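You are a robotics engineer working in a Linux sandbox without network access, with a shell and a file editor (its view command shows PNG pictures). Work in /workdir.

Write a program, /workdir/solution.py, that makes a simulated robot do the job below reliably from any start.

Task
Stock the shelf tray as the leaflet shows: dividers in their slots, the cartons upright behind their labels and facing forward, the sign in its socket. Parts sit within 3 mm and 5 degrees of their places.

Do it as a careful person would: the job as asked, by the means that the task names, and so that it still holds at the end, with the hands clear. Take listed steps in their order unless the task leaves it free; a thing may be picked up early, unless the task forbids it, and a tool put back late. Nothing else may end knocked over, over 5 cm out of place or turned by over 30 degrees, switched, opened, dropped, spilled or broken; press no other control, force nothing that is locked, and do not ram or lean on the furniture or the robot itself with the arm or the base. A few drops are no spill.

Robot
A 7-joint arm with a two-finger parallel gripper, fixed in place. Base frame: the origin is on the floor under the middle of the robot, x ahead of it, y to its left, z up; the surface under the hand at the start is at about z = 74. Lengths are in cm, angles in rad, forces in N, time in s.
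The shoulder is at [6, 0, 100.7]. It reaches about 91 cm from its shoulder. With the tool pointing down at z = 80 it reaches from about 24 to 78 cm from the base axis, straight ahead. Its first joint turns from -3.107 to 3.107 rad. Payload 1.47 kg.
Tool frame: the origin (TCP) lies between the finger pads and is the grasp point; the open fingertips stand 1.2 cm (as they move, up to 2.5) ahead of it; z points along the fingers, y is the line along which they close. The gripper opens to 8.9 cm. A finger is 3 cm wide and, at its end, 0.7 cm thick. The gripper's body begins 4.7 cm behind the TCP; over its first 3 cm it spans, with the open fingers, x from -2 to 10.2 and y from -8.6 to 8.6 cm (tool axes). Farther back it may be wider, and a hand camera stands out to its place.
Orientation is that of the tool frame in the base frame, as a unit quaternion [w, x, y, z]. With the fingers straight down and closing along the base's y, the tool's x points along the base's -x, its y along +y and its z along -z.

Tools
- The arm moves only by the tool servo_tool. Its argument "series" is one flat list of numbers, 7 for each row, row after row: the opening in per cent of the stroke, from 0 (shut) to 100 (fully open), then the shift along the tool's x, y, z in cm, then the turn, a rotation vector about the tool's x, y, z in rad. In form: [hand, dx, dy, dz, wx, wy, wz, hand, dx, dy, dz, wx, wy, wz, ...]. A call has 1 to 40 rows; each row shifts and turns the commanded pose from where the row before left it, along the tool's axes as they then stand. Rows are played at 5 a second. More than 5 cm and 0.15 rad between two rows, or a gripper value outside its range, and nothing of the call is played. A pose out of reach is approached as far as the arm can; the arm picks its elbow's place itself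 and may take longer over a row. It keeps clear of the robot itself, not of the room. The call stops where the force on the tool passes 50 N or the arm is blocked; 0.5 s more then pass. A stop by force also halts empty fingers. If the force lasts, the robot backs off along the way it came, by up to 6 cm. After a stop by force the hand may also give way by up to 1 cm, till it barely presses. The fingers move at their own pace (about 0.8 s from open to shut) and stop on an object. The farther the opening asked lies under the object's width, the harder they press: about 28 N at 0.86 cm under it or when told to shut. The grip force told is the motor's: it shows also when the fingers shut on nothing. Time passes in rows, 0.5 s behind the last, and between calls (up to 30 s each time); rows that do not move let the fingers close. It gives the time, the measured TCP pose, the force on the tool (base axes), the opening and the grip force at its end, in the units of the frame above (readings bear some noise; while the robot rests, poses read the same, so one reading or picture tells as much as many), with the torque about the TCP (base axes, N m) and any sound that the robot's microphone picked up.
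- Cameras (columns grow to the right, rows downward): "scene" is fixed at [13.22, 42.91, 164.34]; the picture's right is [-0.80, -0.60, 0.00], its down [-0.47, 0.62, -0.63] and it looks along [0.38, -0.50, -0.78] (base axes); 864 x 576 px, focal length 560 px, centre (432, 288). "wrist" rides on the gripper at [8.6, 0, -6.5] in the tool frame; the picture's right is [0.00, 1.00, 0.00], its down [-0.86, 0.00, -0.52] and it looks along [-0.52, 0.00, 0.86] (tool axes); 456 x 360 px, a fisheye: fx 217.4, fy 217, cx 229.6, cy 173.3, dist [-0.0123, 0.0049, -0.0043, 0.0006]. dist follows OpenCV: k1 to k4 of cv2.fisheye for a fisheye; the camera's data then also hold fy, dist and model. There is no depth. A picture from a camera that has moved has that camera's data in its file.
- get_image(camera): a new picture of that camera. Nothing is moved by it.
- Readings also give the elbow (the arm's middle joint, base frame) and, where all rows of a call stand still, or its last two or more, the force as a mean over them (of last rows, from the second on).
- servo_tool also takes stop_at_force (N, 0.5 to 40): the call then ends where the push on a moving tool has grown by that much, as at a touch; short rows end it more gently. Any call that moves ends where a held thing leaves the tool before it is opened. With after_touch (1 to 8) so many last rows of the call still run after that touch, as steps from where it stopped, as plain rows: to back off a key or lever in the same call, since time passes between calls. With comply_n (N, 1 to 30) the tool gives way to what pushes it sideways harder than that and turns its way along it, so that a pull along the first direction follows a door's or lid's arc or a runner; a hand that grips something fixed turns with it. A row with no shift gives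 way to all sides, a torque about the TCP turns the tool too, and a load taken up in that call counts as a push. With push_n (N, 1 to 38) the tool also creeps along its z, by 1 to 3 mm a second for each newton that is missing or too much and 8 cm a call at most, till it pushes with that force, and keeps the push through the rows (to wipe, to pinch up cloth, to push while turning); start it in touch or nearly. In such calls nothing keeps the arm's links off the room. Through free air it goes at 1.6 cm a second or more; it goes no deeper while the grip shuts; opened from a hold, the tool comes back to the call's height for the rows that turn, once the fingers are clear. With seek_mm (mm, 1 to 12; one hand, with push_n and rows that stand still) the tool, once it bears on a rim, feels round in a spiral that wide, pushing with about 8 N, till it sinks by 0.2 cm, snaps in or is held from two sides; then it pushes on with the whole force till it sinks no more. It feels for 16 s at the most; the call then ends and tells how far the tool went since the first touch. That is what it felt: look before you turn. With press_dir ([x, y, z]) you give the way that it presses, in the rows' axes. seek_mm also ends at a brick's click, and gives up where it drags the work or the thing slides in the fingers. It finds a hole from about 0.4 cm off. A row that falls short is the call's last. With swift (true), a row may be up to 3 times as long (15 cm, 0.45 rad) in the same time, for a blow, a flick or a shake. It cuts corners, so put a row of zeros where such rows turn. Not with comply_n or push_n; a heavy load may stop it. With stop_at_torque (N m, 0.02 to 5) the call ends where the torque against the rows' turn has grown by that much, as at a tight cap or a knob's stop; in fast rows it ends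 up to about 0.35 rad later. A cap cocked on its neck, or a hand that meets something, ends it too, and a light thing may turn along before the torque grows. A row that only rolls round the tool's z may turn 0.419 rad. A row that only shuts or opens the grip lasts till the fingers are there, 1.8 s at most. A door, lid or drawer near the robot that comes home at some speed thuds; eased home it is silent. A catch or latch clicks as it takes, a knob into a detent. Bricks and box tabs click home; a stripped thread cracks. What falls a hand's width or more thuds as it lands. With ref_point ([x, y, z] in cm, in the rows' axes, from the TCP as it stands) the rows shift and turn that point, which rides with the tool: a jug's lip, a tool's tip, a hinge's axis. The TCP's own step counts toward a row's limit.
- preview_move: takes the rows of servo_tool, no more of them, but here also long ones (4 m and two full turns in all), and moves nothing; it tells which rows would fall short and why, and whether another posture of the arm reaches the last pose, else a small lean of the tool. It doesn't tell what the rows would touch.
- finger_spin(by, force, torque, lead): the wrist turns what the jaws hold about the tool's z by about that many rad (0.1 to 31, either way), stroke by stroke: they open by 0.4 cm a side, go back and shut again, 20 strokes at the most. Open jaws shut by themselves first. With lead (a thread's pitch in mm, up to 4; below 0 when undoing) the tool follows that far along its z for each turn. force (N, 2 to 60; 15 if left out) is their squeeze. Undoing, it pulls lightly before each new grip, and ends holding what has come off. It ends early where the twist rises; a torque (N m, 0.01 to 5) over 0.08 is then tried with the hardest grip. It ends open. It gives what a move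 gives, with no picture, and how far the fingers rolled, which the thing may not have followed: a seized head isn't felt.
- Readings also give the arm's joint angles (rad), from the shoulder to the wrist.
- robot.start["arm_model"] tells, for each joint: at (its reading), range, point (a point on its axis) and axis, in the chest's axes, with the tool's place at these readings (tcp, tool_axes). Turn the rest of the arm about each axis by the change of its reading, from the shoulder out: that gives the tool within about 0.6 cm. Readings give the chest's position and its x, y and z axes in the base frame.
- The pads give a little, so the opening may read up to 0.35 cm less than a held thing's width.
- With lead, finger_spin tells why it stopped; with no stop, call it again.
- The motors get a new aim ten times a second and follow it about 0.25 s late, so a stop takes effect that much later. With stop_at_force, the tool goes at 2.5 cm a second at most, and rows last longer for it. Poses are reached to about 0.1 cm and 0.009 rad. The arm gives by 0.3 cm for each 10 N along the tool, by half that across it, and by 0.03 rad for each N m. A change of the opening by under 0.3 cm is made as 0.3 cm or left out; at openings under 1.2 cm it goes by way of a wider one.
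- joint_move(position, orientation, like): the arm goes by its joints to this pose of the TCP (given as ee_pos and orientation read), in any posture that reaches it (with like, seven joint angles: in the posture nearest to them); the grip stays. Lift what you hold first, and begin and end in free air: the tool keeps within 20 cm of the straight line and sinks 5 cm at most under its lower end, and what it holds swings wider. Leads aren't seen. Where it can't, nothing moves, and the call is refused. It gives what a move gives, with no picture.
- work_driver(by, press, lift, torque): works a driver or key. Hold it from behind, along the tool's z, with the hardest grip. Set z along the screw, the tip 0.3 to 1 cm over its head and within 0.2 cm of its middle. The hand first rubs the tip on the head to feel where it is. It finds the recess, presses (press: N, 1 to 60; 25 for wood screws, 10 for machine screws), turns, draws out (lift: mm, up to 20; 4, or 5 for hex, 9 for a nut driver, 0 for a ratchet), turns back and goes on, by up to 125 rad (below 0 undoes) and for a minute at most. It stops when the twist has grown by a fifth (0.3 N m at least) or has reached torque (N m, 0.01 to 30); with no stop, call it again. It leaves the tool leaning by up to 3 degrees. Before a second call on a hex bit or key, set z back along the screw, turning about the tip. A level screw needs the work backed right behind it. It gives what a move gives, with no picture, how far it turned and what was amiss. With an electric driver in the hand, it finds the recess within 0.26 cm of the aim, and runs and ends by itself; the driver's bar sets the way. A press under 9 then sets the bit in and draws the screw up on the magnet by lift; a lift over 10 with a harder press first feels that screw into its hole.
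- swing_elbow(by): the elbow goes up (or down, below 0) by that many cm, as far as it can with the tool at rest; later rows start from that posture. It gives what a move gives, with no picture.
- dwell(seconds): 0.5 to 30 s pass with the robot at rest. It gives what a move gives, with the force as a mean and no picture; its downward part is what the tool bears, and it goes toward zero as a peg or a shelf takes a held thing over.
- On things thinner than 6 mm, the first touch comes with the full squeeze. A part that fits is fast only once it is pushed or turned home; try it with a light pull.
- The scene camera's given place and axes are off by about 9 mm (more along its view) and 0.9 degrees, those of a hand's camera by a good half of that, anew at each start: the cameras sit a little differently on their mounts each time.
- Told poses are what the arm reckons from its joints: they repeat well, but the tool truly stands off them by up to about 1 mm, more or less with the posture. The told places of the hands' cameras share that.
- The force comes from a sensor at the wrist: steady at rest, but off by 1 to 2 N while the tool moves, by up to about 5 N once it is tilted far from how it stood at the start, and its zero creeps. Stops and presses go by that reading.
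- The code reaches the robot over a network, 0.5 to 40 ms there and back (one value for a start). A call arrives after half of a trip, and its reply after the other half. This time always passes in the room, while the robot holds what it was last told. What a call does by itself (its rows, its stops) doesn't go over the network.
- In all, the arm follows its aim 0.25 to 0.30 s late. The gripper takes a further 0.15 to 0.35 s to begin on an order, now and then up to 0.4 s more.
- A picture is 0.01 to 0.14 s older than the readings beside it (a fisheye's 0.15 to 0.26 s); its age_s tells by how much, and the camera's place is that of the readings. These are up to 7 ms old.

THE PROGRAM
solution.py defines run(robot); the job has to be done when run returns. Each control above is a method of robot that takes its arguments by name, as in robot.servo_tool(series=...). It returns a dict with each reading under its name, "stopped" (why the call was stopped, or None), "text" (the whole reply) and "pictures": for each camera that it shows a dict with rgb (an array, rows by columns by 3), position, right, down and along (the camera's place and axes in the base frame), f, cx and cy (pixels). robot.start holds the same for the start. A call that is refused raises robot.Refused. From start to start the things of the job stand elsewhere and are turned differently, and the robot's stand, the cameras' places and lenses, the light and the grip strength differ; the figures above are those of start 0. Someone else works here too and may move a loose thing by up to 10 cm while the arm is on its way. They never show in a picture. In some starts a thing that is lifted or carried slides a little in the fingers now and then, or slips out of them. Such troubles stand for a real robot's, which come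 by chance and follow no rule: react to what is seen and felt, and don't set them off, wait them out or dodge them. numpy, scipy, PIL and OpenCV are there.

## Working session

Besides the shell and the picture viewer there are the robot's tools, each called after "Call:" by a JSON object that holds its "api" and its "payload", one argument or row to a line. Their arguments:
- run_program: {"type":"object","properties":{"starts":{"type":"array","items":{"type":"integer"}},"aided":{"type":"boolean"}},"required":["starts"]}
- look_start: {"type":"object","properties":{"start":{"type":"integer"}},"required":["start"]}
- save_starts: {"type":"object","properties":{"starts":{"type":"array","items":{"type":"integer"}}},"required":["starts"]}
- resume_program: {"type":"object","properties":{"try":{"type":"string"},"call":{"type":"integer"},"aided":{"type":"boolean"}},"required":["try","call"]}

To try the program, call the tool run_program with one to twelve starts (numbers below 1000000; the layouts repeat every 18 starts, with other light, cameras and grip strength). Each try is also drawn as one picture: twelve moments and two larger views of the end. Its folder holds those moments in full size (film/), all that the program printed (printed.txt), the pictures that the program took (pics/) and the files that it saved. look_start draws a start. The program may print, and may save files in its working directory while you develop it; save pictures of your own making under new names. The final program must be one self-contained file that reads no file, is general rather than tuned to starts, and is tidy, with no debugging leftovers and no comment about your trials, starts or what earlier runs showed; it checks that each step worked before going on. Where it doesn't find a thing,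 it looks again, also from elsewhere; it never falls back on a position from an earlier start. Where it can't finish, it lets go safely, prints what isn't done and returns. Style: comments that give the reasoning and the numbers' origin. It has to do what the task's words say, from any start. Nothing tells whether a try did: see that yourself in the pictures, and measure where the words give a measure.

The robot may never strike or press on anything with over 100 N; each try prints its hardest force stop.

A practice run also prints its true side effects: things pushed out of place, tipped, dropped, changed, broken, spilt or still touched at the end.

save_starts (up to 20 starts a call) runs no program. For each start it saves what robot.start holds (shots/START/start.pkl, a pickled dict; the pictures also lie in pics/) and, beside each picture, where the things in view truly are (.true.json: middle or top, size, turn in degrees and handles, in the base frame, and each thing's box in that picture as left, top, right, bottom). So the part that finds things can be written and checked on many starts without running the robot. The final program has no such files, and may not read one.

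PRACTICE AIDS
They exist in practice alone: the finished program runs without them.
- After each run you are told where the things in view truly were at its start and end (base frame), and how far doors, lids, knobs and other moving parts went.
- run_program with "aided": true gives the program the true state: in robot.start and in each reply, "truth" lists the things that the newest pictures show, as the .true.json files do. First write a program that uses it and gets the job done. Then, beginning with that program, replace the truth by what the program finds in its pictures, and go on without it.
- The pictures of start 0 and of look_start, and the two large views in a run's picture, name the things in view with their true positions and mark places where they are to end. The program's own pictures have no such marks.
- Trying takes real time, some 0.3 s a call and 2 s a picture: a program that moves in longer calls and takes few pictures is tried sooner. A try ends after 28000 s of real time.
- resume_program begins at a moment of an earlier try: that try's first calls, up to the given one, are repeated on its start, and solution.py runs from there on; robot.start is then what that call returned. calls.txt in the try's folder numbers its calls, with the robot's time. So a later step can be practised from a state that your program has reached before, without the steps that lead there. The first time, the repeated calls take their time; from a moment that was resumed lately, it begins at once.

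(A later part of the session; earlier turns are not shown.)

View /workdir/pics/m0.png

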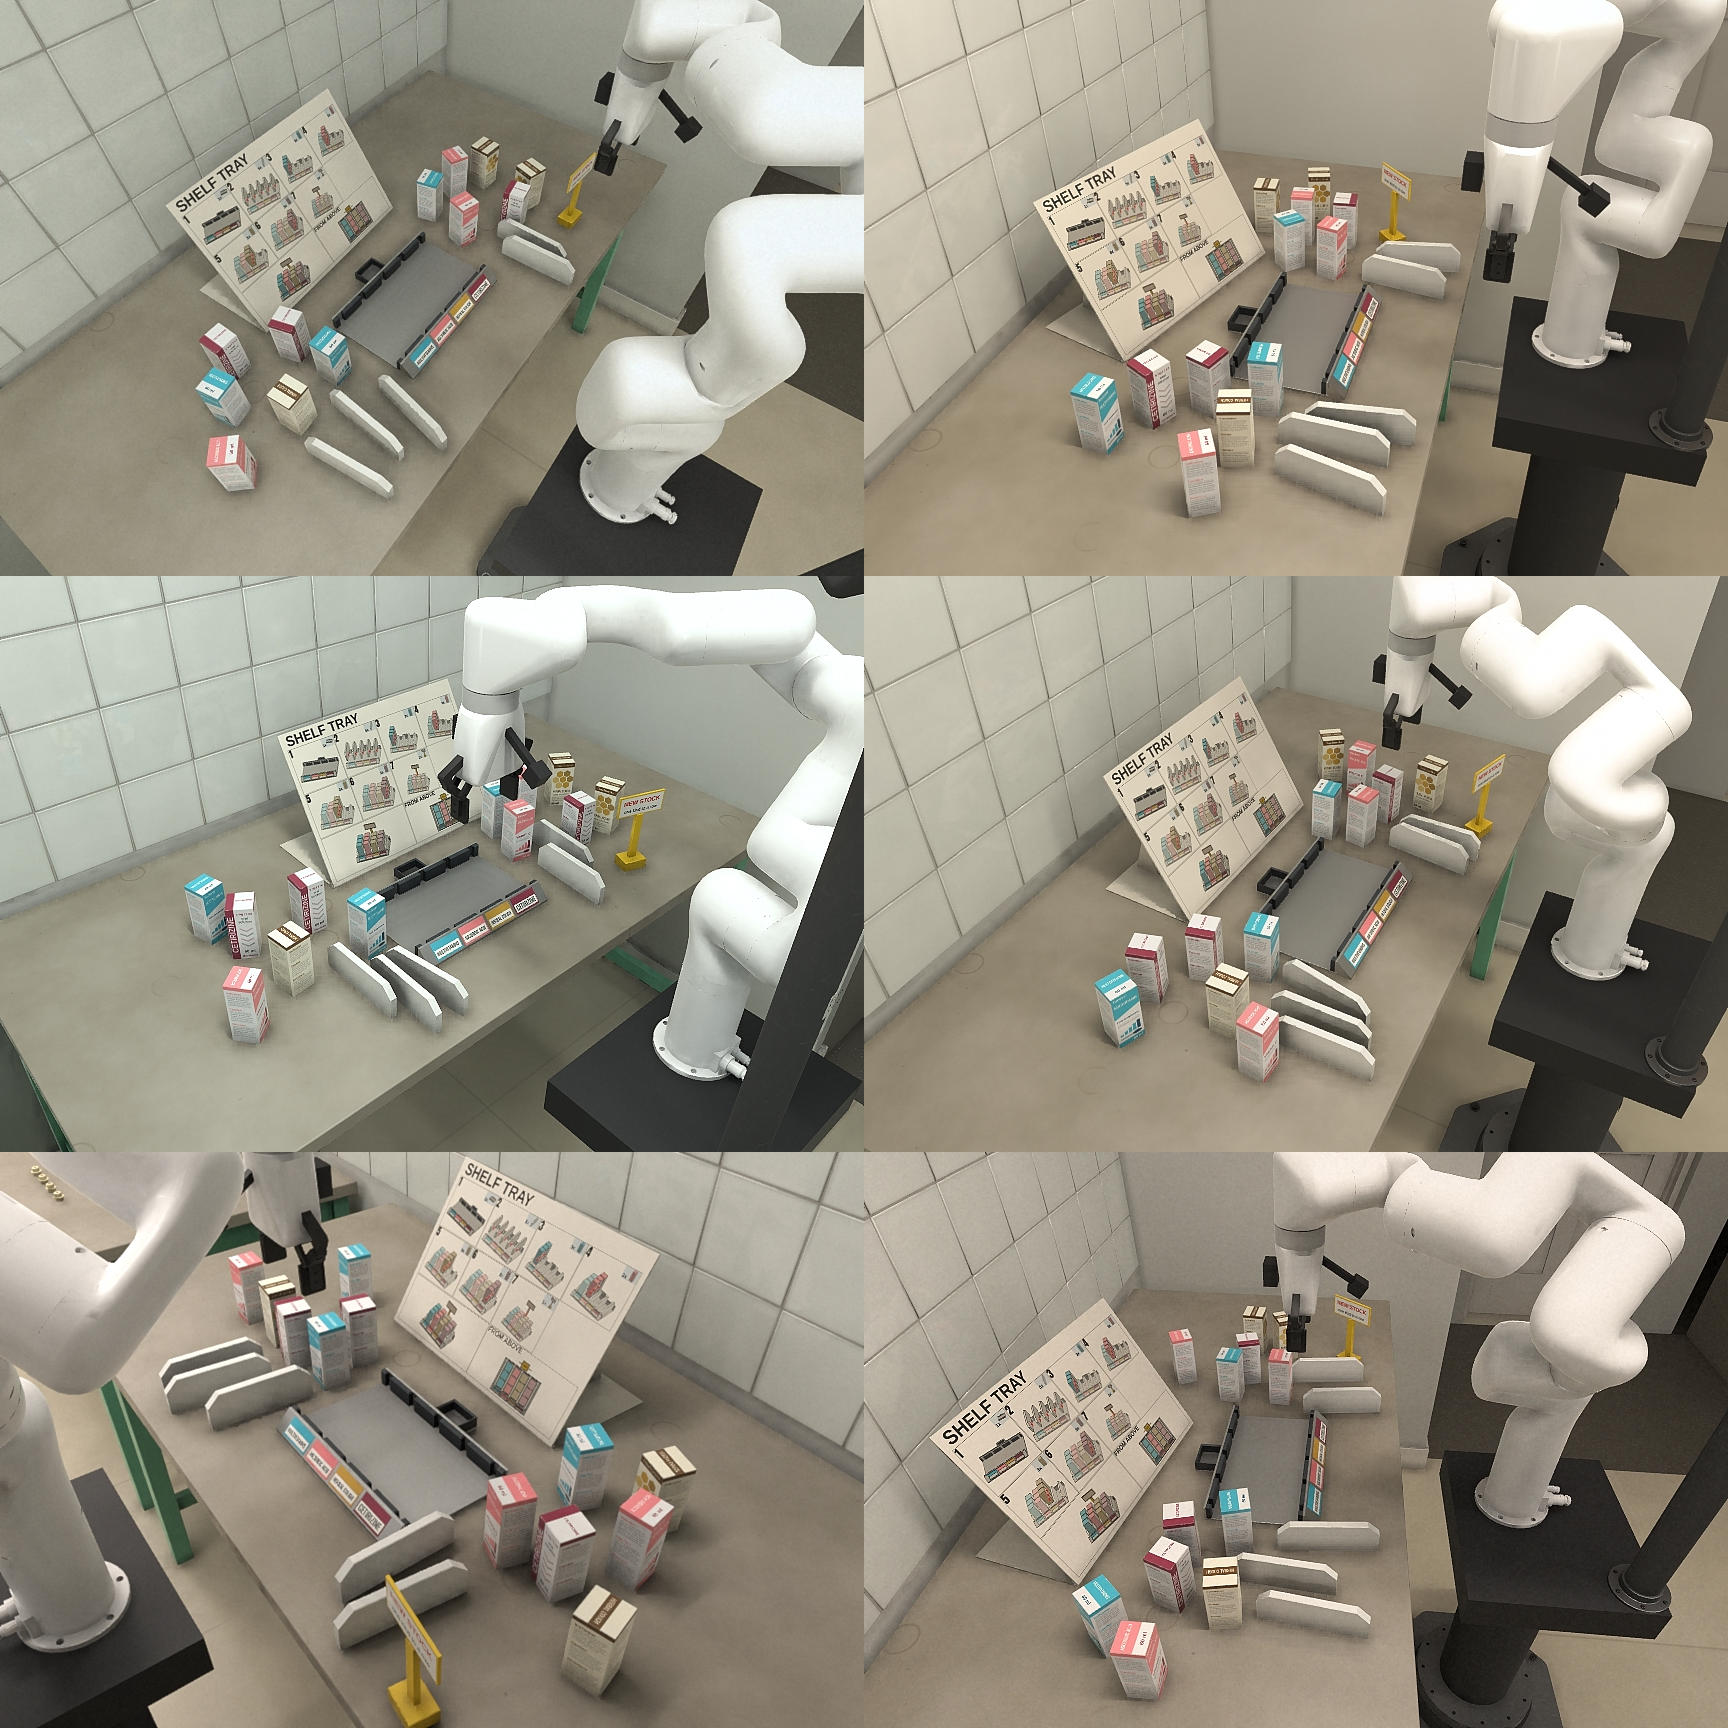

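View /workdir/pics/z.png

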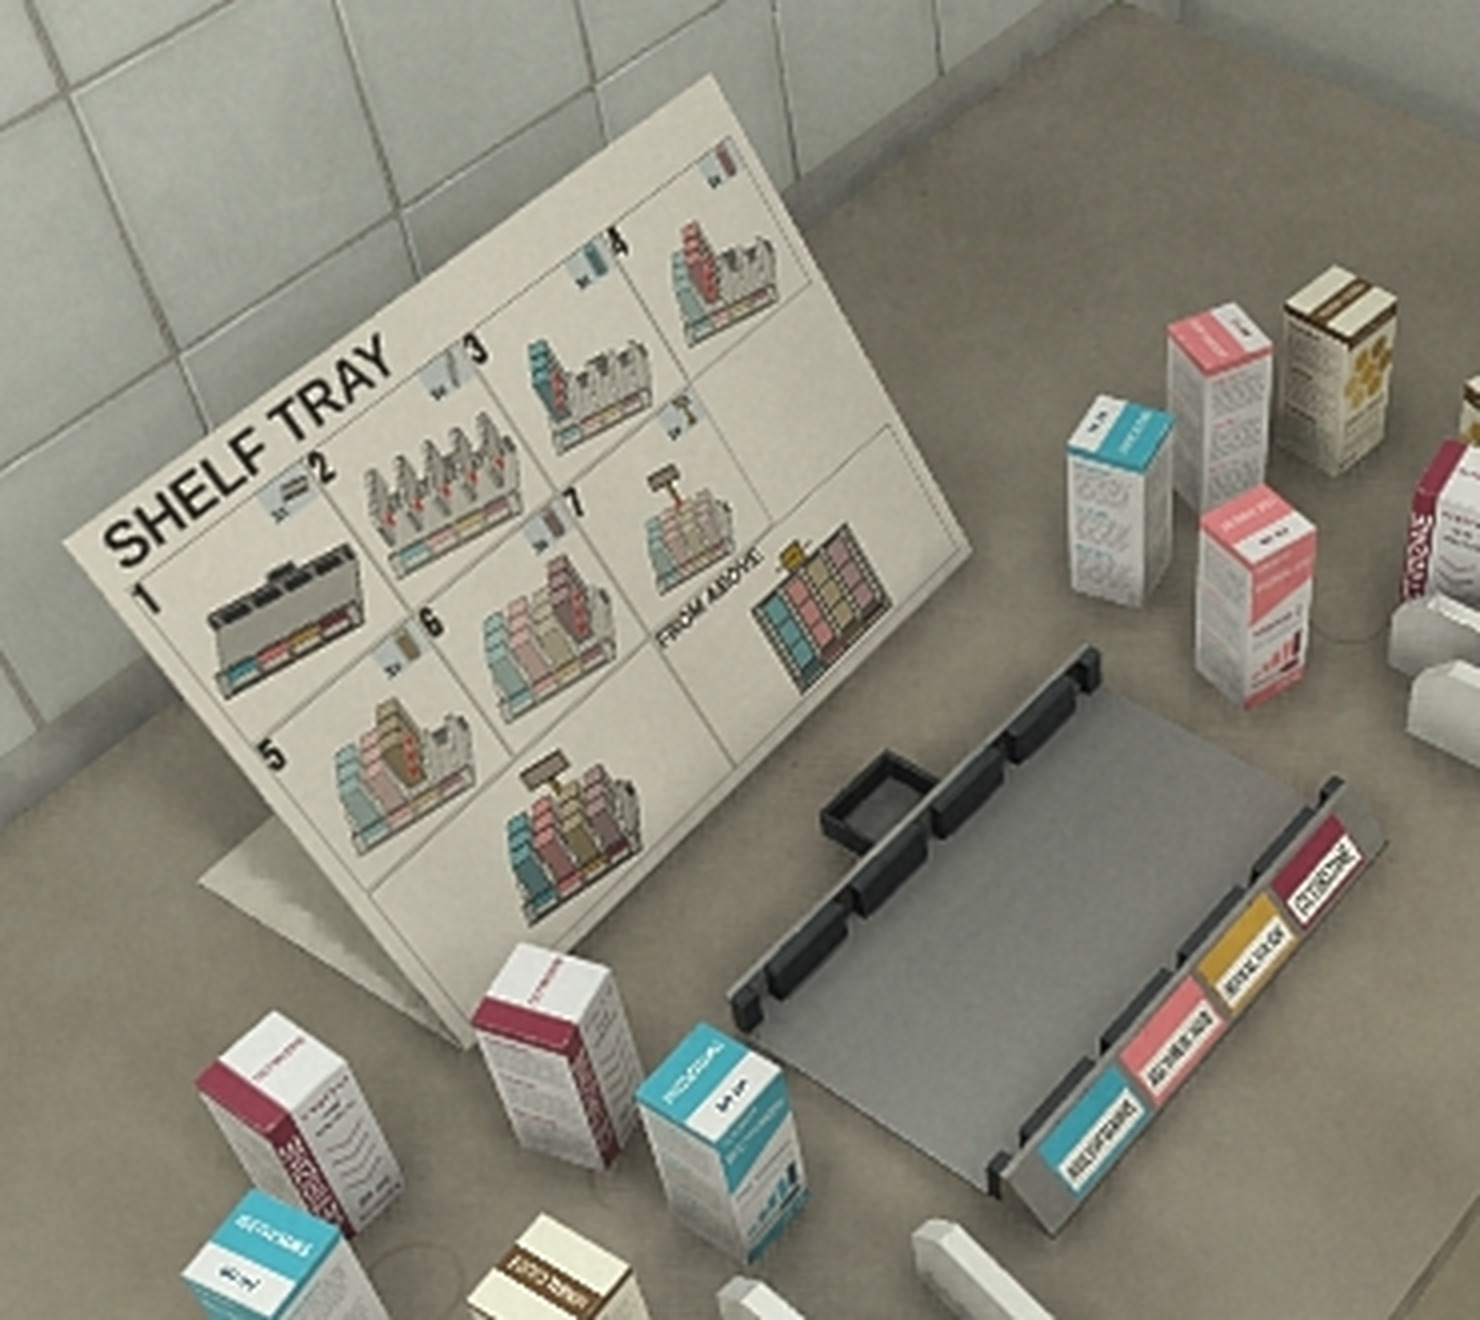

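View /workdir/pics/m1.png

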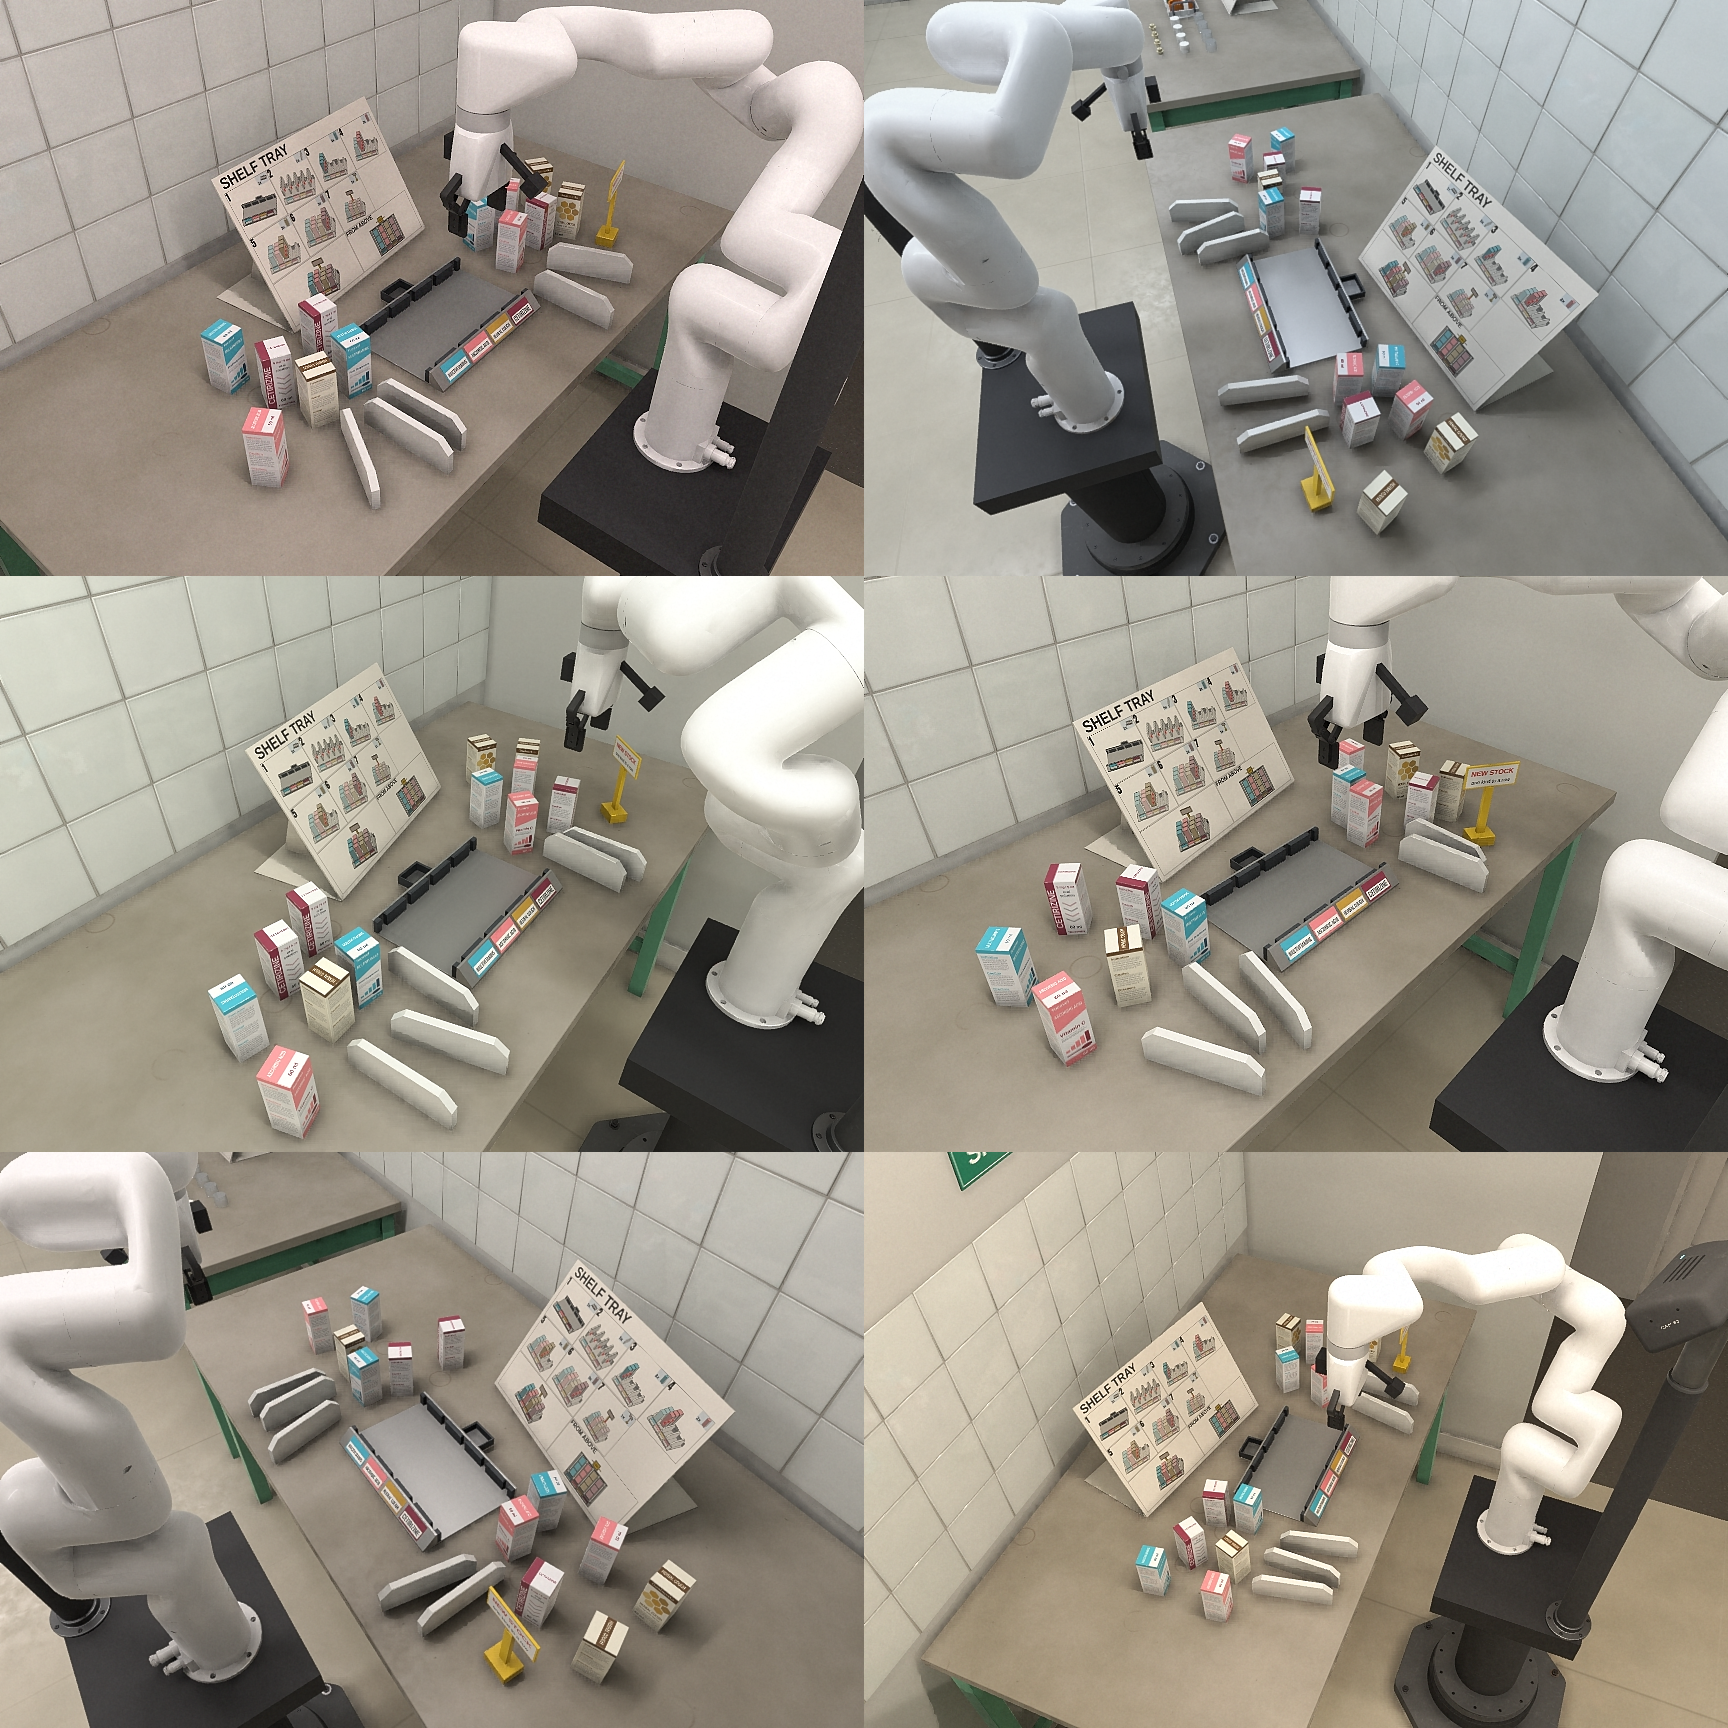

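View /workdir/pics/m2.png

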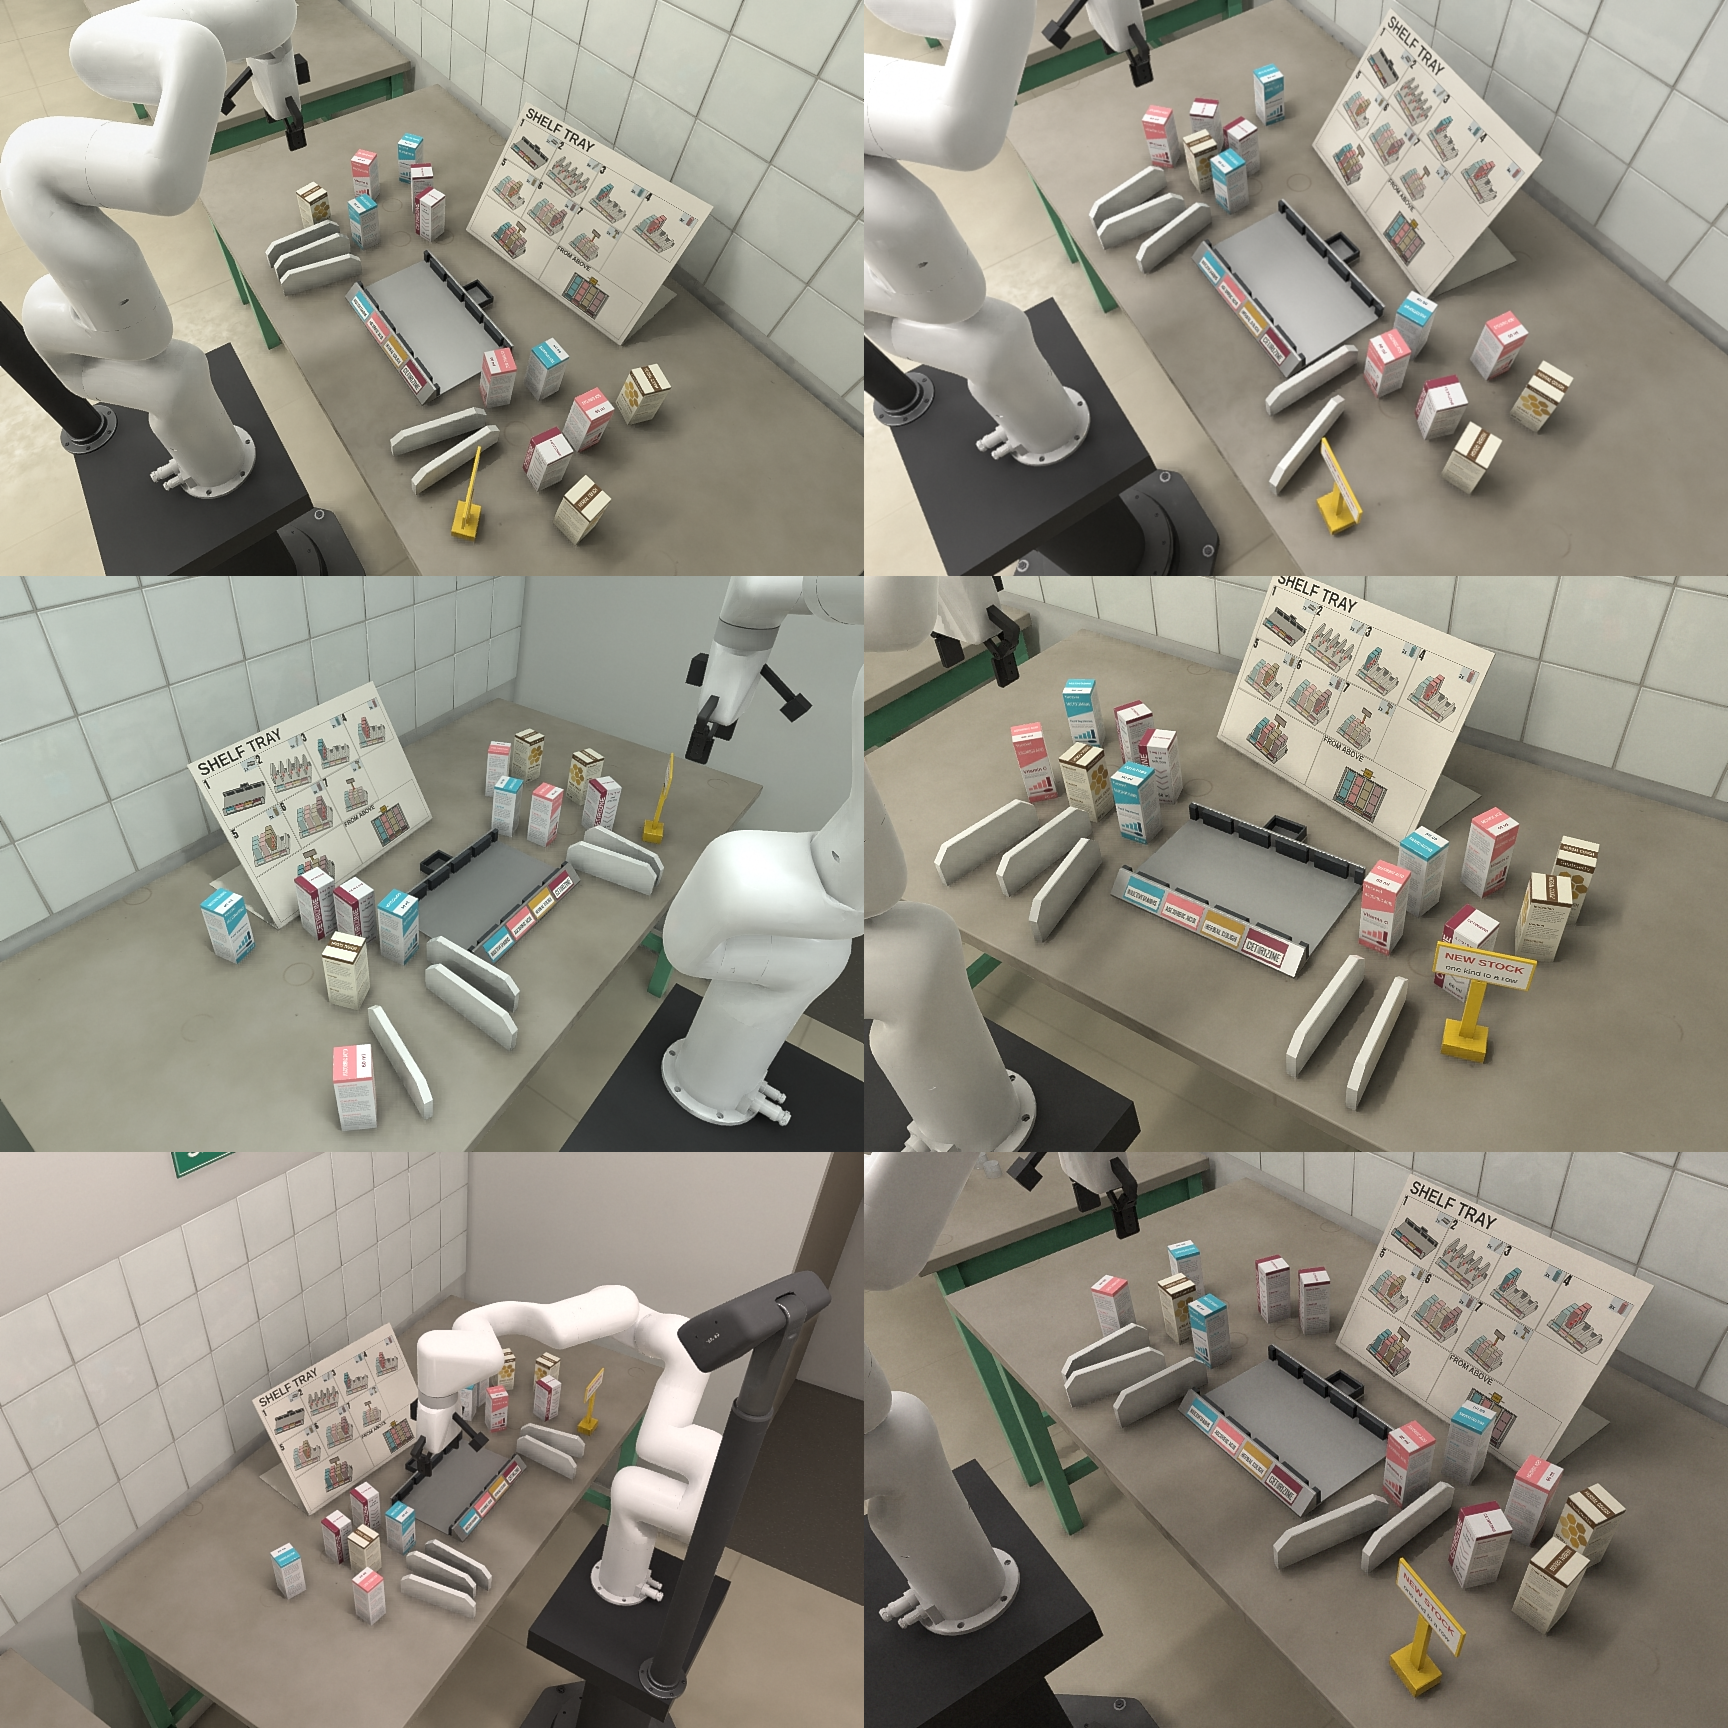

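```bash
cd /workdir; grep -v '^    ' truth_all.txt; grep -v -E 'shelf divider|carton' truth_all.txt | grep '^   ' | head; python3 - <<'E'
import json,numpy as np
for i in range(18):
    d={}
    for c in ('scene','wrist'):
        for t in json.load(open(f'shots/{i}/pics/000_{c}.true.json'))['things']:
            d[(t['name'],tuple(t['centre']))]=t
    C=np.array([t['centre'] for t in d.values() if 'carton' in t['name']])
    D=np.array([t['centre'] for t in d.values() if 'div' in t['name']])
    dd=np.linalg.norm(C[:,None,:2]-C[None,:,:2],axis=2)+np.eye(len(C))*99
    print(i,len(d),'reach',np.hypot(C[:,0],C[:,1]).max().round(1),'min cc',dd.min().round(1),'y',C[:,1].min(),C[:,1].max(),'x',C[:,0].min(),C[:,0].max(),'z',set(t['foot_top_z'][0] for t in d.values()), 'divx',D[:,0].min(),D[:,0].max())
E
```

```text
0 [31.65, -35.87, 106.8] [0.0, 0.001, 1.0, 0.0] [-0.02, 0.02, 100.71] [ 13.22  42.91 164.34] 560.2 217.4
1 [19.24, 31.24, 108.74] [0.0, 0.001, 1.0, 0.0] [0.01, -0.01, 100.7] [ 16.97 118.13 157.98] 791.3 217.4
2 [39.55, 13.94, 107.44] [0.0, 0.001, 1.0, 0.0] [-0.01, -0.0, 100.7] [-27.76  82.98 165.64] 791.3 217.4
3 [45.82, -6.71, 103.89] [0.0, 0.0, 1.0, 0.0] [-0.0, 0.0, 100.69] [  7.46 108.07 171.3 ] 791.3 217.4
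4 [43.2, 9.16, 102.02] [-0.001, 0.001, 1.0, 0.0] [0.0, -0.0, 100.7] [  6.89 -66.44 145.82] 745.8 217.4
5 [45.25, -9.85, 101.25] [0.0, 0.0, 1.0, 0.0] [-0.01, 0.03, 100.71] [ 38.36  71.82 147.76] 566.3 217.4
6 [41.66, 4.65, 102.78] [0.0, 0.0, 1.0, 0.0] [0.0, -0.0, 100.71] [-16.91  89.35 164.45] 791.3 217.4
7 [26.38, 40.54, 100.1] [0.0, 0.003, 1.0, -0.001] [-0.0, -0.0, 100.71] [ 28.48 -53.99 163.62] 522.1 217.4
8 [44.08, -14.17, 100.05] [0.0, 0.0, 1.0, 0.0] [0.02, -0.0, 100.69] [  8.8   76.46 146.57] 602.9 217.4
9 [48.13, 1.8, 103.63] [0.0, 0.001, 1.0, 0.0] [-0.0, -0.0, 100.7] [ -4.03  66.98 145.72] 667.8 217.4
10 [26.77, 44.1, 105.01] [0.0, 0.001, 1.0, 0.001] [-0.0, -0.01, 100.71] [ 11.74 -46.9  162.39] 603.3 217.4
11 [41.15, 9.85, 109.07] [0.0, 0.0, 1.0, 0.0] [0.0, -0.0, 100.69] [  8.34 109.95 215.82] 791.3 217.4
12 [39.84, 35.63, 104.95] [0.0, 0.0, 1.0, 0.0] [-0.0, 0.01, 100.7] [ 12.99 -54.01 166.45] 589.7 217.4
13 [42.98, 31.72, 104.01] [0.0, 0.0, 1.0, 0.0] [-0.01, 0.0, 100.7] [ 13.71 -54.35 167.8 ] 662.4 217.4
14 [26.99, -31.86, 104.16] [-0.001, -0.001, 1.0, 0.001] [-0.0, 0.0, 100.71] [  4.17  59.34 148.15] 606.2 217.4
15 [44.49, 29.57, 101.75] [0.0, 0.0, 1.0, 0.0] [0.01, 0.01, 100.72] [-14.38 -50.75 151.73] 791.3 217.4
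16 [43.89, 12.8, 101.07] [0.0, 0.0, 1.0, 0.0] [-0.01, 0.0, 100.69] [-21.06 108.63 207.98] 791.3 217.4
17 [43.55, 16.6, 105.71] [0.001, 0.002, 1.0, 0.0] [0.0, -0.0, 100.71] [  4.76 -65.44 151.53] 704.6 217.4
0 16 reach 81.4 min cc 8.1 y -49.6 35.4 x 50.9 73.4 z {74.0} divx 39.9 45.4
1 16 reach 84.1 min cc 8.8 y -34.1 50.2 x 51.0 72.0 z {74.0} divx 35.5 38.5
2 16 reach 87.8 min cc 8.1 y -38.8 49.1 x 52.2 76.8 z {74.0} divx 41.6 52.6
3 16 reach 83.3 min cc 7.4 y -29.5 50.4 x 44.9 68.8 z {74.0} divx 37.4 41.3
4 16 reach 78.4 min cc 7.4 y -41.5 45.4 x 48.2 70.6 z {74.0} divx 35.9 40.3
5 16 reach 80.4 min cc 7.6 y -46.9 38.7 x 50.6 73.3 z {74.0} divx 37.1 44.7
6 16 reach 76.7 min cc 7.8 y -45.3 43.7 x 48.6 68.4 z {74.0} divx 35.2 39.7
7 16 reach 81.4 min cc 6.9 y -34.4 54.9 x 48.9 63.5 z {74.0} divx 36.3 40.3
8 16 reach 78.3 min cc 6.8 y -31.3 54.5 x 45.9 72.2 z {74.0} divx 36.2 44.0
9 16 reach 84.3 min cc 6.7 y -34.8 48.3 x 51.1 76.1 z {74.0} divx 39.8 44.8
10 16 reach 79.0 min cc 7.6 y -33.8 52.1 x 48.6 71.0 z {74.0} divx 35.2 39.7
11 16 reach 81.3 min cc 7.3 y -43.2 41.3 x 52.1 72.6 z {74.0} divx 41.5 43.2
12 16 reach 83.8 min cc 8.7 y -39.2 44.7 x 44.1 70.9 z {74.0} divx 37.8 38.8
13 16 reach 81.5 min cc 7.6 y -41.7 39.3 x 48.6 72.4 z {74.0} divx 35.7 42.3
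14 16 reach 84.9 min cc 7.9 y -50.2 33.6 x 38.1 73.6 z {74.0} divx 36.4 40.4
15 16 reach 81.8 min cc 8.4 y -44.8 37.1 x 49.7 68.4 z {74.0} divx 35.5 40.8
16 16 reach 76.1 min cc 6.8 y -49.4 40.2 x 45.1 64.0 z {74.0} divx 35.1 38.1
17 16 reach 82.4 min cc 7.4 y -49.7 33.6 x 48.3 73.1 z {74.0} divx 40.8 53.3
```

Call:
{"api": "look_start", "payload": {
  "start": 15
}}

```text
t: 0.0
ee_pos: [44.49, 29.57, 101.75]
orientation: [0.0, 0.0, 1.0, 0.0]
ft_force: [0.0, 0.0, 0.0]
ft_torque: [0.0, 0.0, 0.0]
grip_width: 8.87
grip_force: 0.1
joint angles: [0.6, 0.024, 0.056, 1.868, -0.002, 1.25, -2.485]
elbow: [10.8, 3.59, 129.9]
chest position: [0.01, 0.01, 100.72]
chest axes: [[1.0, -0.0004, 0.0], [0.0004, 1.0, 0.0], [0.0, 0.0, 1.0]]
pictures: runs/002_start15/pics/000_scene.png, runs/002_start15/pics/000_wrist.png
```

View /workdir/runs/002_start15/pics/000_scene.png

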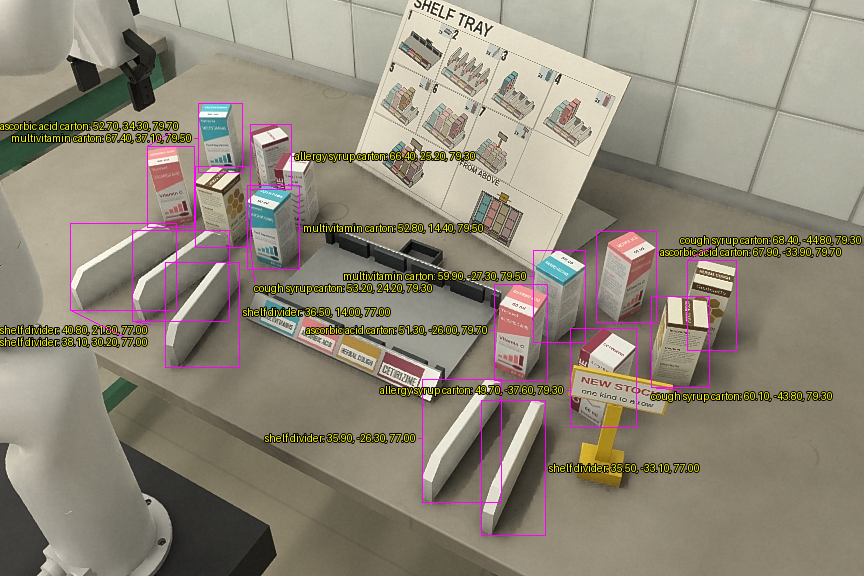

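```bash
cd /workdir; mkdir -p dev; cat > dev/base.py <<'E'
import numpy as np, pickle, cv2
from scipy.spatial.transform import Rotation as Rot
def quat_R(q): return Rot.from_quat([q[1],q[2],q[3],q[0]]).as_matrix()
DOWN=np.diag([-1.,1.,-1.])
def Rz(a): return Rot.from_euler('z',a).as_matrix()
def Ry(a): return Rot.from_euler('y',a).as_matrix()
def Rx(a): return Rot.from_euler('x',a).as_matrix()
class Arm:
    def __init__(s,robot):
        s.r=robot; s.take(robot.start); s.hand=100; s.log=[]
    def take(s,r):
        s.last=r; s.p=np.array(r['ee_pos'],float); s.R=quat_R(r['orientation']); return r
    def rows(s,p,R,step=4.0,turn=0.14):
        d=np.array(p)-s.p; w=Rot.from_matrix(s.R.T@R).as_rotvec()
        n=int(max(1,np.ceil(np.linalg.norm(d)/step),np.ceil(np.linalg.norm(w)/turn)))
        out=[];Rc=s.R
        for i in range(n):
            out.append([s.hand,*(Rc.T@d/n),*(w/n)]); Rc=Rc@Rot.from_rotvec(w/n).as_matrix()
        return out
    def go(s,p,R=None,step=4.0,turn=0.14,**k):
        R=s.R if R is None else R
        rows=s.rows(p,R,step,turn)
        for i in range(0,len(rows),40):
            r=s.take(s.r.servo_tool(series=[float(x) for row in rows[i:i+40] for x in row],**k))
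        print('go',np.round(p,2),'->',r['ee_pos'],r['stopped'],r['ft_force'],r['joint angles'],list(r['pictures']) if 'pictures' in r else None)
        return r
    def pic(s,c='wrist',tag=''):
        r=s.r.get_image(camera=c); p=dict(r['pictures'][c]); p['truth']=r.get('truth'); p['tag']=tag; p['ee']=(r.get('ee_pos'),r.get('orientation')); p['cam']=c
        s.log.append(p); return p
    def save(s): pickle.dump(s.log,open('log.pkl','wb'))
E
cat dev/base.py > solution.py; cat >> solution.py <<'E'
def run(robot):
    a=Arm(robot)
    print(robot.start.get('truth'))
    r=a.go([a.p[0],a.p[1],108],DOWN); print(r['text'])
    T=np.array([45,-4.5,74])
    tilt=Ry(np.radians(31))@DOWN   # camera straight down
    print(tilt@np.array([-.52,0,.86]))
    r=a.go([45,-5,100],DOWN); a.pic()
    a.go([45,-5,90],DOWN); a.pic()
    a.go([45,-5,95],tilt); a.pic()
    a.go([45,-5,85],tilt); a.pic()
    a.go([55,-5,88],tilt); a.pic()
    a.go([55,-5,100],Ry(np.radians(-25))@DOWN); a.pic()
    a.go([60,-5,95],Ry(np.radians(-25))@DOWN); a.pic()
    a.go([50,-5,105],DOWN)
    a.go([55,25,105],DOWN); a.pic()
    a.go([55,25,100],tilt); a.pic()
    a.go([50,-35,105],DOWN); a.pic()
    a.go([50,-35,105],tilt); a.pic()
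    r=a.r.get_image(camera='scene'); print(r['text']); print(r.keys())
    a.save()
E
```

```text
(no output)
```

Call:
{"api": "run_program", "payload": {
  "starts": [15],
  "aided": true
}}

```text
start 15: the program ran to its end; ended at 22 s after 25 calls; force stops 0; side effects: none; picture: runs/003_start15/film.png
truly, at the start (base frame, cm): shelf divider middle [36.5, 14.0, 77.0], turned -77.0 degrees; shelf divider middle [40.8, 21.8, 77.0], turned -93.0 degrees; shelf divider middle [38.1, 30.2, 77.0], turned -97.0 degrees; shelf divider middle [35.9, -26.3, 77.0], turned -91.0 degrees; shelf divider middle [35.5, -33.1, 77.0], turned -85.0 degrees; multivitamin carton middle [59.9, -27.3, 79.5], turned 75.0 degrees; multivitamin carton middle [52.8, 14.4, 79.5], turned -85.0 degrees; multivitamin carton middle [67.4, 37.1, 79.5], turned -60.0 degrees; ascorbic acid carton middle [52.7, 34.3, 79.7], turned -41.0 degrees; ascorbic acid carton middle [67.9, -33.9, 79.7], turned -25.0 degrees; ascorbic acid carton middle [51.3, -26.0, 79.7], turned -90.0 degrees; cough syrup carton middle [53.2, 24.2, 79.3], turned 6.0 degrees; cough syrup carton middle [68.4, -44.8, 79.3], turned -82.0 degrees; cough syrup carton middle [60.1, -43.8, 79.3], turned -162.0 degrees; allergy syrup carton middle [66.4, 25.2, 79.3], turned -116.0 degrees; allergy syrup carton middle [49.7, -37.6, 79.3], turned -103.0 degrees
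truly, at the end (base frame, cm): shelf divider middle [36.5, 14.0, 77.0], turned -77.0 degrees; shelf divider middle [40.8, 21.8, 77.0], turned -93.0 degrees; shelf divider middle [38.1, 30.2, 77.0], turned -97.0 degrees; shelf divider middle [35.9, -26.3, 77.0], turned -91.0 degrees; shelf divider middle [35.5, -33.1, 77.0], turned -85.0 degrees; multivitamin carton middle [59.9, -27.3, 79.5], turned 75.0 degrees; multivitamin carton middle [52.8, 14.4, 79.5], turned -85.0 degrees; multivitamin carton middle [67.4, 37.1, 79.5], turned -60.0 degrees; ascorbic acid carton middle [52.7, 34.3, 79.7], turned -41.0 degrees; ascorbic acid carton middle [67.9, -33.9, 79.7], turned -25.0 degrees; ascorbic acid carton middle [51.3, -26.0, 79.7], turned -90.0 degrees; cough syrup carton middle [53.2, 24.2, 79.3], turned 6.0 degrees; cough syrup carton middle [68.4, -44.8, 79.3], turned -82.0 degrees; cough syrup carton middle [60.1, -43.8, 79.3], turned -162.0 degrees; allergy syrup carton middle [66.4, 25.2, 79.3], turned -116.0 degrees; allergy syrup carton middle [49.7, -37.6, 79.3], turned -103.0 degrees
ntre': [60.1, -43.8, 79.3], 'size': [4.7, 4.7, 10.7], 'yaw': -162.0, 'tilt': 0, 'foot_top_z': [74.0, 84.7]}, {'name': 'allergy syrup carton', 'centre': [66.4, 25.2, 79.3], 'size': [4.6, 4.6, 10.7], 'yaw': -116.0, 'tilt': 0, 'foot_top_z': [74.0, 84.7]}, {'name': 'allergy syrup carton', 'centre': [49.7, -37.6, 79.3], 'size': [4.6, 4.6, 10.7], 'yaw': -103.0, 'tilt': 0, 'foot_top_z': [74.0, 84.7]}]
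go [ 44.49  29.57 108.  ] -> [44.42, 29.54, 107.91] None [-0.3, 0.1, -0.6] [0.595, 0.019, 0.061, 1.696, -0.002, 1.424, -2.485] []
t: 1.0
ee_pos: [44.42, 29.54, 107.91]
orientation: [0.0, 0.0, 1.0, 0.0]
ft_force: [-0.3, 0.1, -0.6]
ft_torque: [-0.01, -0.06, 0.0]
grip_width: 8.87
grip_force: 0.1
joint angles: [0.595, 0.019, 0.061, 1.696, -0.002, 1.424, -2.485]
elbow: [10.6, 3.49, 129.91]
joints allow a turn about the tool's z of: [5.411, -0.524]
chest position: [0.02, 0.01, 100.72]
chest axes: [[1.0, 0.0, -0.0001], [0.0, 1.0, 0.0], [0.0001, 0.0, 1.0]]
[ 0.00279425  0.         -1.00498368]
go [ 45  -5 100] -> [45.0, -5.0, 100.03] None [-0.3, 0.4, -0.3] [0.641, -0.365, -0.677, 2.224, -0.239, 1.216, -3.061] []
go [45 -5 90] -> [44.98, -5.0, 90.09] None [-0.1, -0.1, 0.3] [0.785, -0.265, -0.888, 2.417, -0.26, 0.913, -3.063] []
go [45 -5 95] -> [45.06, -5.02, 94.94] None [0.2, 0.4, -1.4] [2.03, -0.475, -1.937, 1.801, -0.354, 1.726, -2.922] []
go [45 -5 85] -> [44.95, -4.96, 84.99] None [-0.3, -0.2, -1.6] [2.07, -0.66, -2.004, 1.927, -0.511, 1.536, -2.81] []
go [55 -5 88] -> [55.0, -5.01, 87.99] None [-0.1, -0.3, -1.3] [2.412, -0.878, -2.14, 1.379, -0.578, 1.796, -2.833] []
go [ 55  -5 100] -> [55.03, -4.85, 100.04] None [-0.4, 0.6, 0.8] [1.199, -0.634, -1.162, 2.283, -0.831, 0.815, -2.67] []
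go [60 -5 95] -> [60.03, -5.19, 95.03] None [0.0, 0.0, 1.4] [1.546, -0.518, -1.567, 2.185, -0.822, 0.644, -2.679] []
go [ 50  -5 105] -> [49.95, -4.88, 104.95] None [0.1, -0.1, -0.1] [1.363, -0.532, -1.183, 1.929, -0.499, 1.438, -2.843] []
go [ 55  25 105] -> [55.09, 24.93, 104.91] None [0.2, -0.3, 0.2] [2.717, -0.525, -1.922, 1.45, -0.487, 1.513, -2.356] []
go [ 55  25 100] -> [54.93, 24.94, 100.59] None [-0.4, -0.3, -0.7] [3.053, -1.126, -1.635, 0.782, -0.826, 2.166, -2.253] []
go [ 50 -35 105] -> [50.46, -31.81, 104.88] None [0.0, 0.3, -0.3] [1.81, -1.442, -0.885, 1.367, -1.569, 2.293, -3.063] []
go [ 50 -35 105] -> [50.41, -31.83, 104.76] None [-0.5, -0.1, -0.4] [1.838, -1.463, -0.852, 1.354, -1.609, 2.334, -3.06] []
taken
dict_keys(['stopped', 'text', 'taken', 'truth', 'pictures'])
```

```bash
cd /workdir; ls runs/003_start15 runs/003_start15/pics; cat runs/003_start15/calls.txt | cut -c1-200 | head -8; cat > dev/mont.py <<'E'
import sys,cv2,numpy as np
def mont(ims,cols,scale=1.0,labels=None):
    ims=[cv2.resize(i,None,fx=scale,fy=scale,interpolation=cv2.INTER_CUBIC if scale>1 else cv2.INTER_AREA) if scale!=1 else i for i in ims]
    h=max(i.shape[0] for i in ims); w=max(i.shape[1] for i in ims)
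    rows=(len(ims)+cols-1)//cols
    M=np.zeros((rows*h,cols*w,3),np.uint8)
    for k,i in enumerate(ims):
        if i.ndim==2: i=np.dstack([i]*3)
        M[k//cols*h:k//cols*h+i.shape[0],k%cols*w:k%cols*w+i.shape[1]]=i
        if labels is not None: cv2.putText(M,str(labels[k]),(k%cols*w+3,k//cols*h+14),0,0.5,(255,255,0),1)
    return M
def save(fn,rgb): cv2.imwrite(fn,np.clip(rgb,0,255).astype(np.uint8)[...,::-1])
E
python3 -c "
import sys; sys.path.insert(0,'dev')
from mont import *; import pickle
L=pickle.load(open('runs/003_start15/log.pkl','rb'))
save('pics/a.png',mont([p['rgb'] for p in L],3,1.3,range(20)))
for p in L: print([t['name'][:8] for t in p['truth']])
"
```

```text
runs/003_start15:
calls.txt
film
film.png
log.pkl
pics
printed.txt
solution.py

runs/003_start15/pics:
000_scene.json
000_scene.png
000_wrist.json
000_wrist.png
003_wrist.json
003_wrist.png
005_wrist.json
005_wrist.png
008_wrist.json
008_wrist.png
010_wrist.json
010_wrist.png
012_wrist.json
012_wrist.png
014_wrist.json
014_wrist.png
017_wrist.json
017_wrist.png
020_wrist.json
020_wrist.png
023_wrist.json
023_wrist.png
025_wrist.json
025_wrist.png
027_wrist.json
027_wrist.png
028_scene.json
028_scene.png
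1 1.0 s servo_tool
2 3.5 s servo_tool
3 3.5 s get_image
4 4.7 s servo_tool
5 4.7 s get_image
6 6.2 s servo_tool
7 6.2 s get_image
8 7.5 s servo_tool
['shelf di', 'shelf di', 'shelf di', 'shelf di', 'shelf di', 'multivit', 'multivit', 'multivit', 'ascorbic', 'ascorbic', 'ascorbic', 'cough sy', 'cough sy', 'cough sy', 'allergy ', 'allergy ']
['shelf di', 'shelf di', 'shelf di', 'shelf di', 'shelf di', 'multivit', 'multivit', 'multivit', 'ascorbic', 'ascorbic', 'ascorbic', 'cough sy', 'cough sy', 'cough sy', 'allergy ', 'allergy ']
['shelf di', 'shelf di', 'shelf di', 'shelf di', 'shelf di', 'multivit', 'multivit', 'multivit', 'ascorbic', 'ascorbic', 'ascorbic', 'cough sy', 'cough sy', 'cough sy', 'allergy ', 'allergy ']
['shelf di', 'shelf di', 'shelf di', 'shelf di', 'shelf di', 'multivit', 'multivit', 'multivit', 'ascorbic', 'ascorbic', 'ascorbic', 'cough sy', 'cough sy', 'cough sy', 'allergy ', 'allergy ']
['shelf di', 'shelf di', 'shelf di', 'shelf di', 'shelf di', 'multivit', 'multivit', 'multivit', 'ascorbic', 'ascorbic', 'ascorbic', 'cough sy', 'cough sy', 'cough sy', 'allergy ', 'allergy ']
['shelf di', 'shelf di', 'shelf di', 'shelf di', 'shelf di', 'multivit', 'multivit', 'multivit', 'ascorbic', 'ascorbic', 'ascorbic', 'cough sy', 'cough sy', 'cough sy', 'allergy ', 'allergy ']
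['shelf di', 'shelf di', 'shelf di', 'shelf di', 'shelf di', 'multivit', 'multivit', 'multivit', 'ascorbic', 'ascorbic', 'ascorbic', 'cough sy', 'cough sy', 'cough sy', 'allergy ', 'allergy ']
['shelf di', 'shelf di', 'shelf di', 'shelf di', 'shelf di', 'multivit', 'multivit', 'multivit', 'ascorbic', 'ascorbic', 'ascorbic', 'cough sy', 'cough sy', 'cough sy', 'allergy ', 'allergy ']
['shelf di', 'shelf di', 'shelf di', 'shelf di', 'shelf di', 'multivit', 'multivit', 'multivit', 'ascorbic', 'ascorbic', 'ascorbic', 'cough sy', 'cough sy', 'cough sy', 'allergy ', 'allergy ']
['shelf di', 'shelf di', 'shelf di', 'shelf di', 'shelf di', 'multivit', 'multivit', 'multivit', 'ascorbic', 'ascorbic', 'ascorbic', 'cough sy', 'cough sy', 'cough sy', 'allergy ', 'allergy ']
['shelf di', 'shelf di', 'shelf di', 'shelf di', 'shelf di', 'multivit', 'multivit', 'multivit', 'ascorbic', 'ascorbic', 'ascorbic', 'cough sy', 'cough sy', 'cough sy', 'allergy ', 'allergy ']
```

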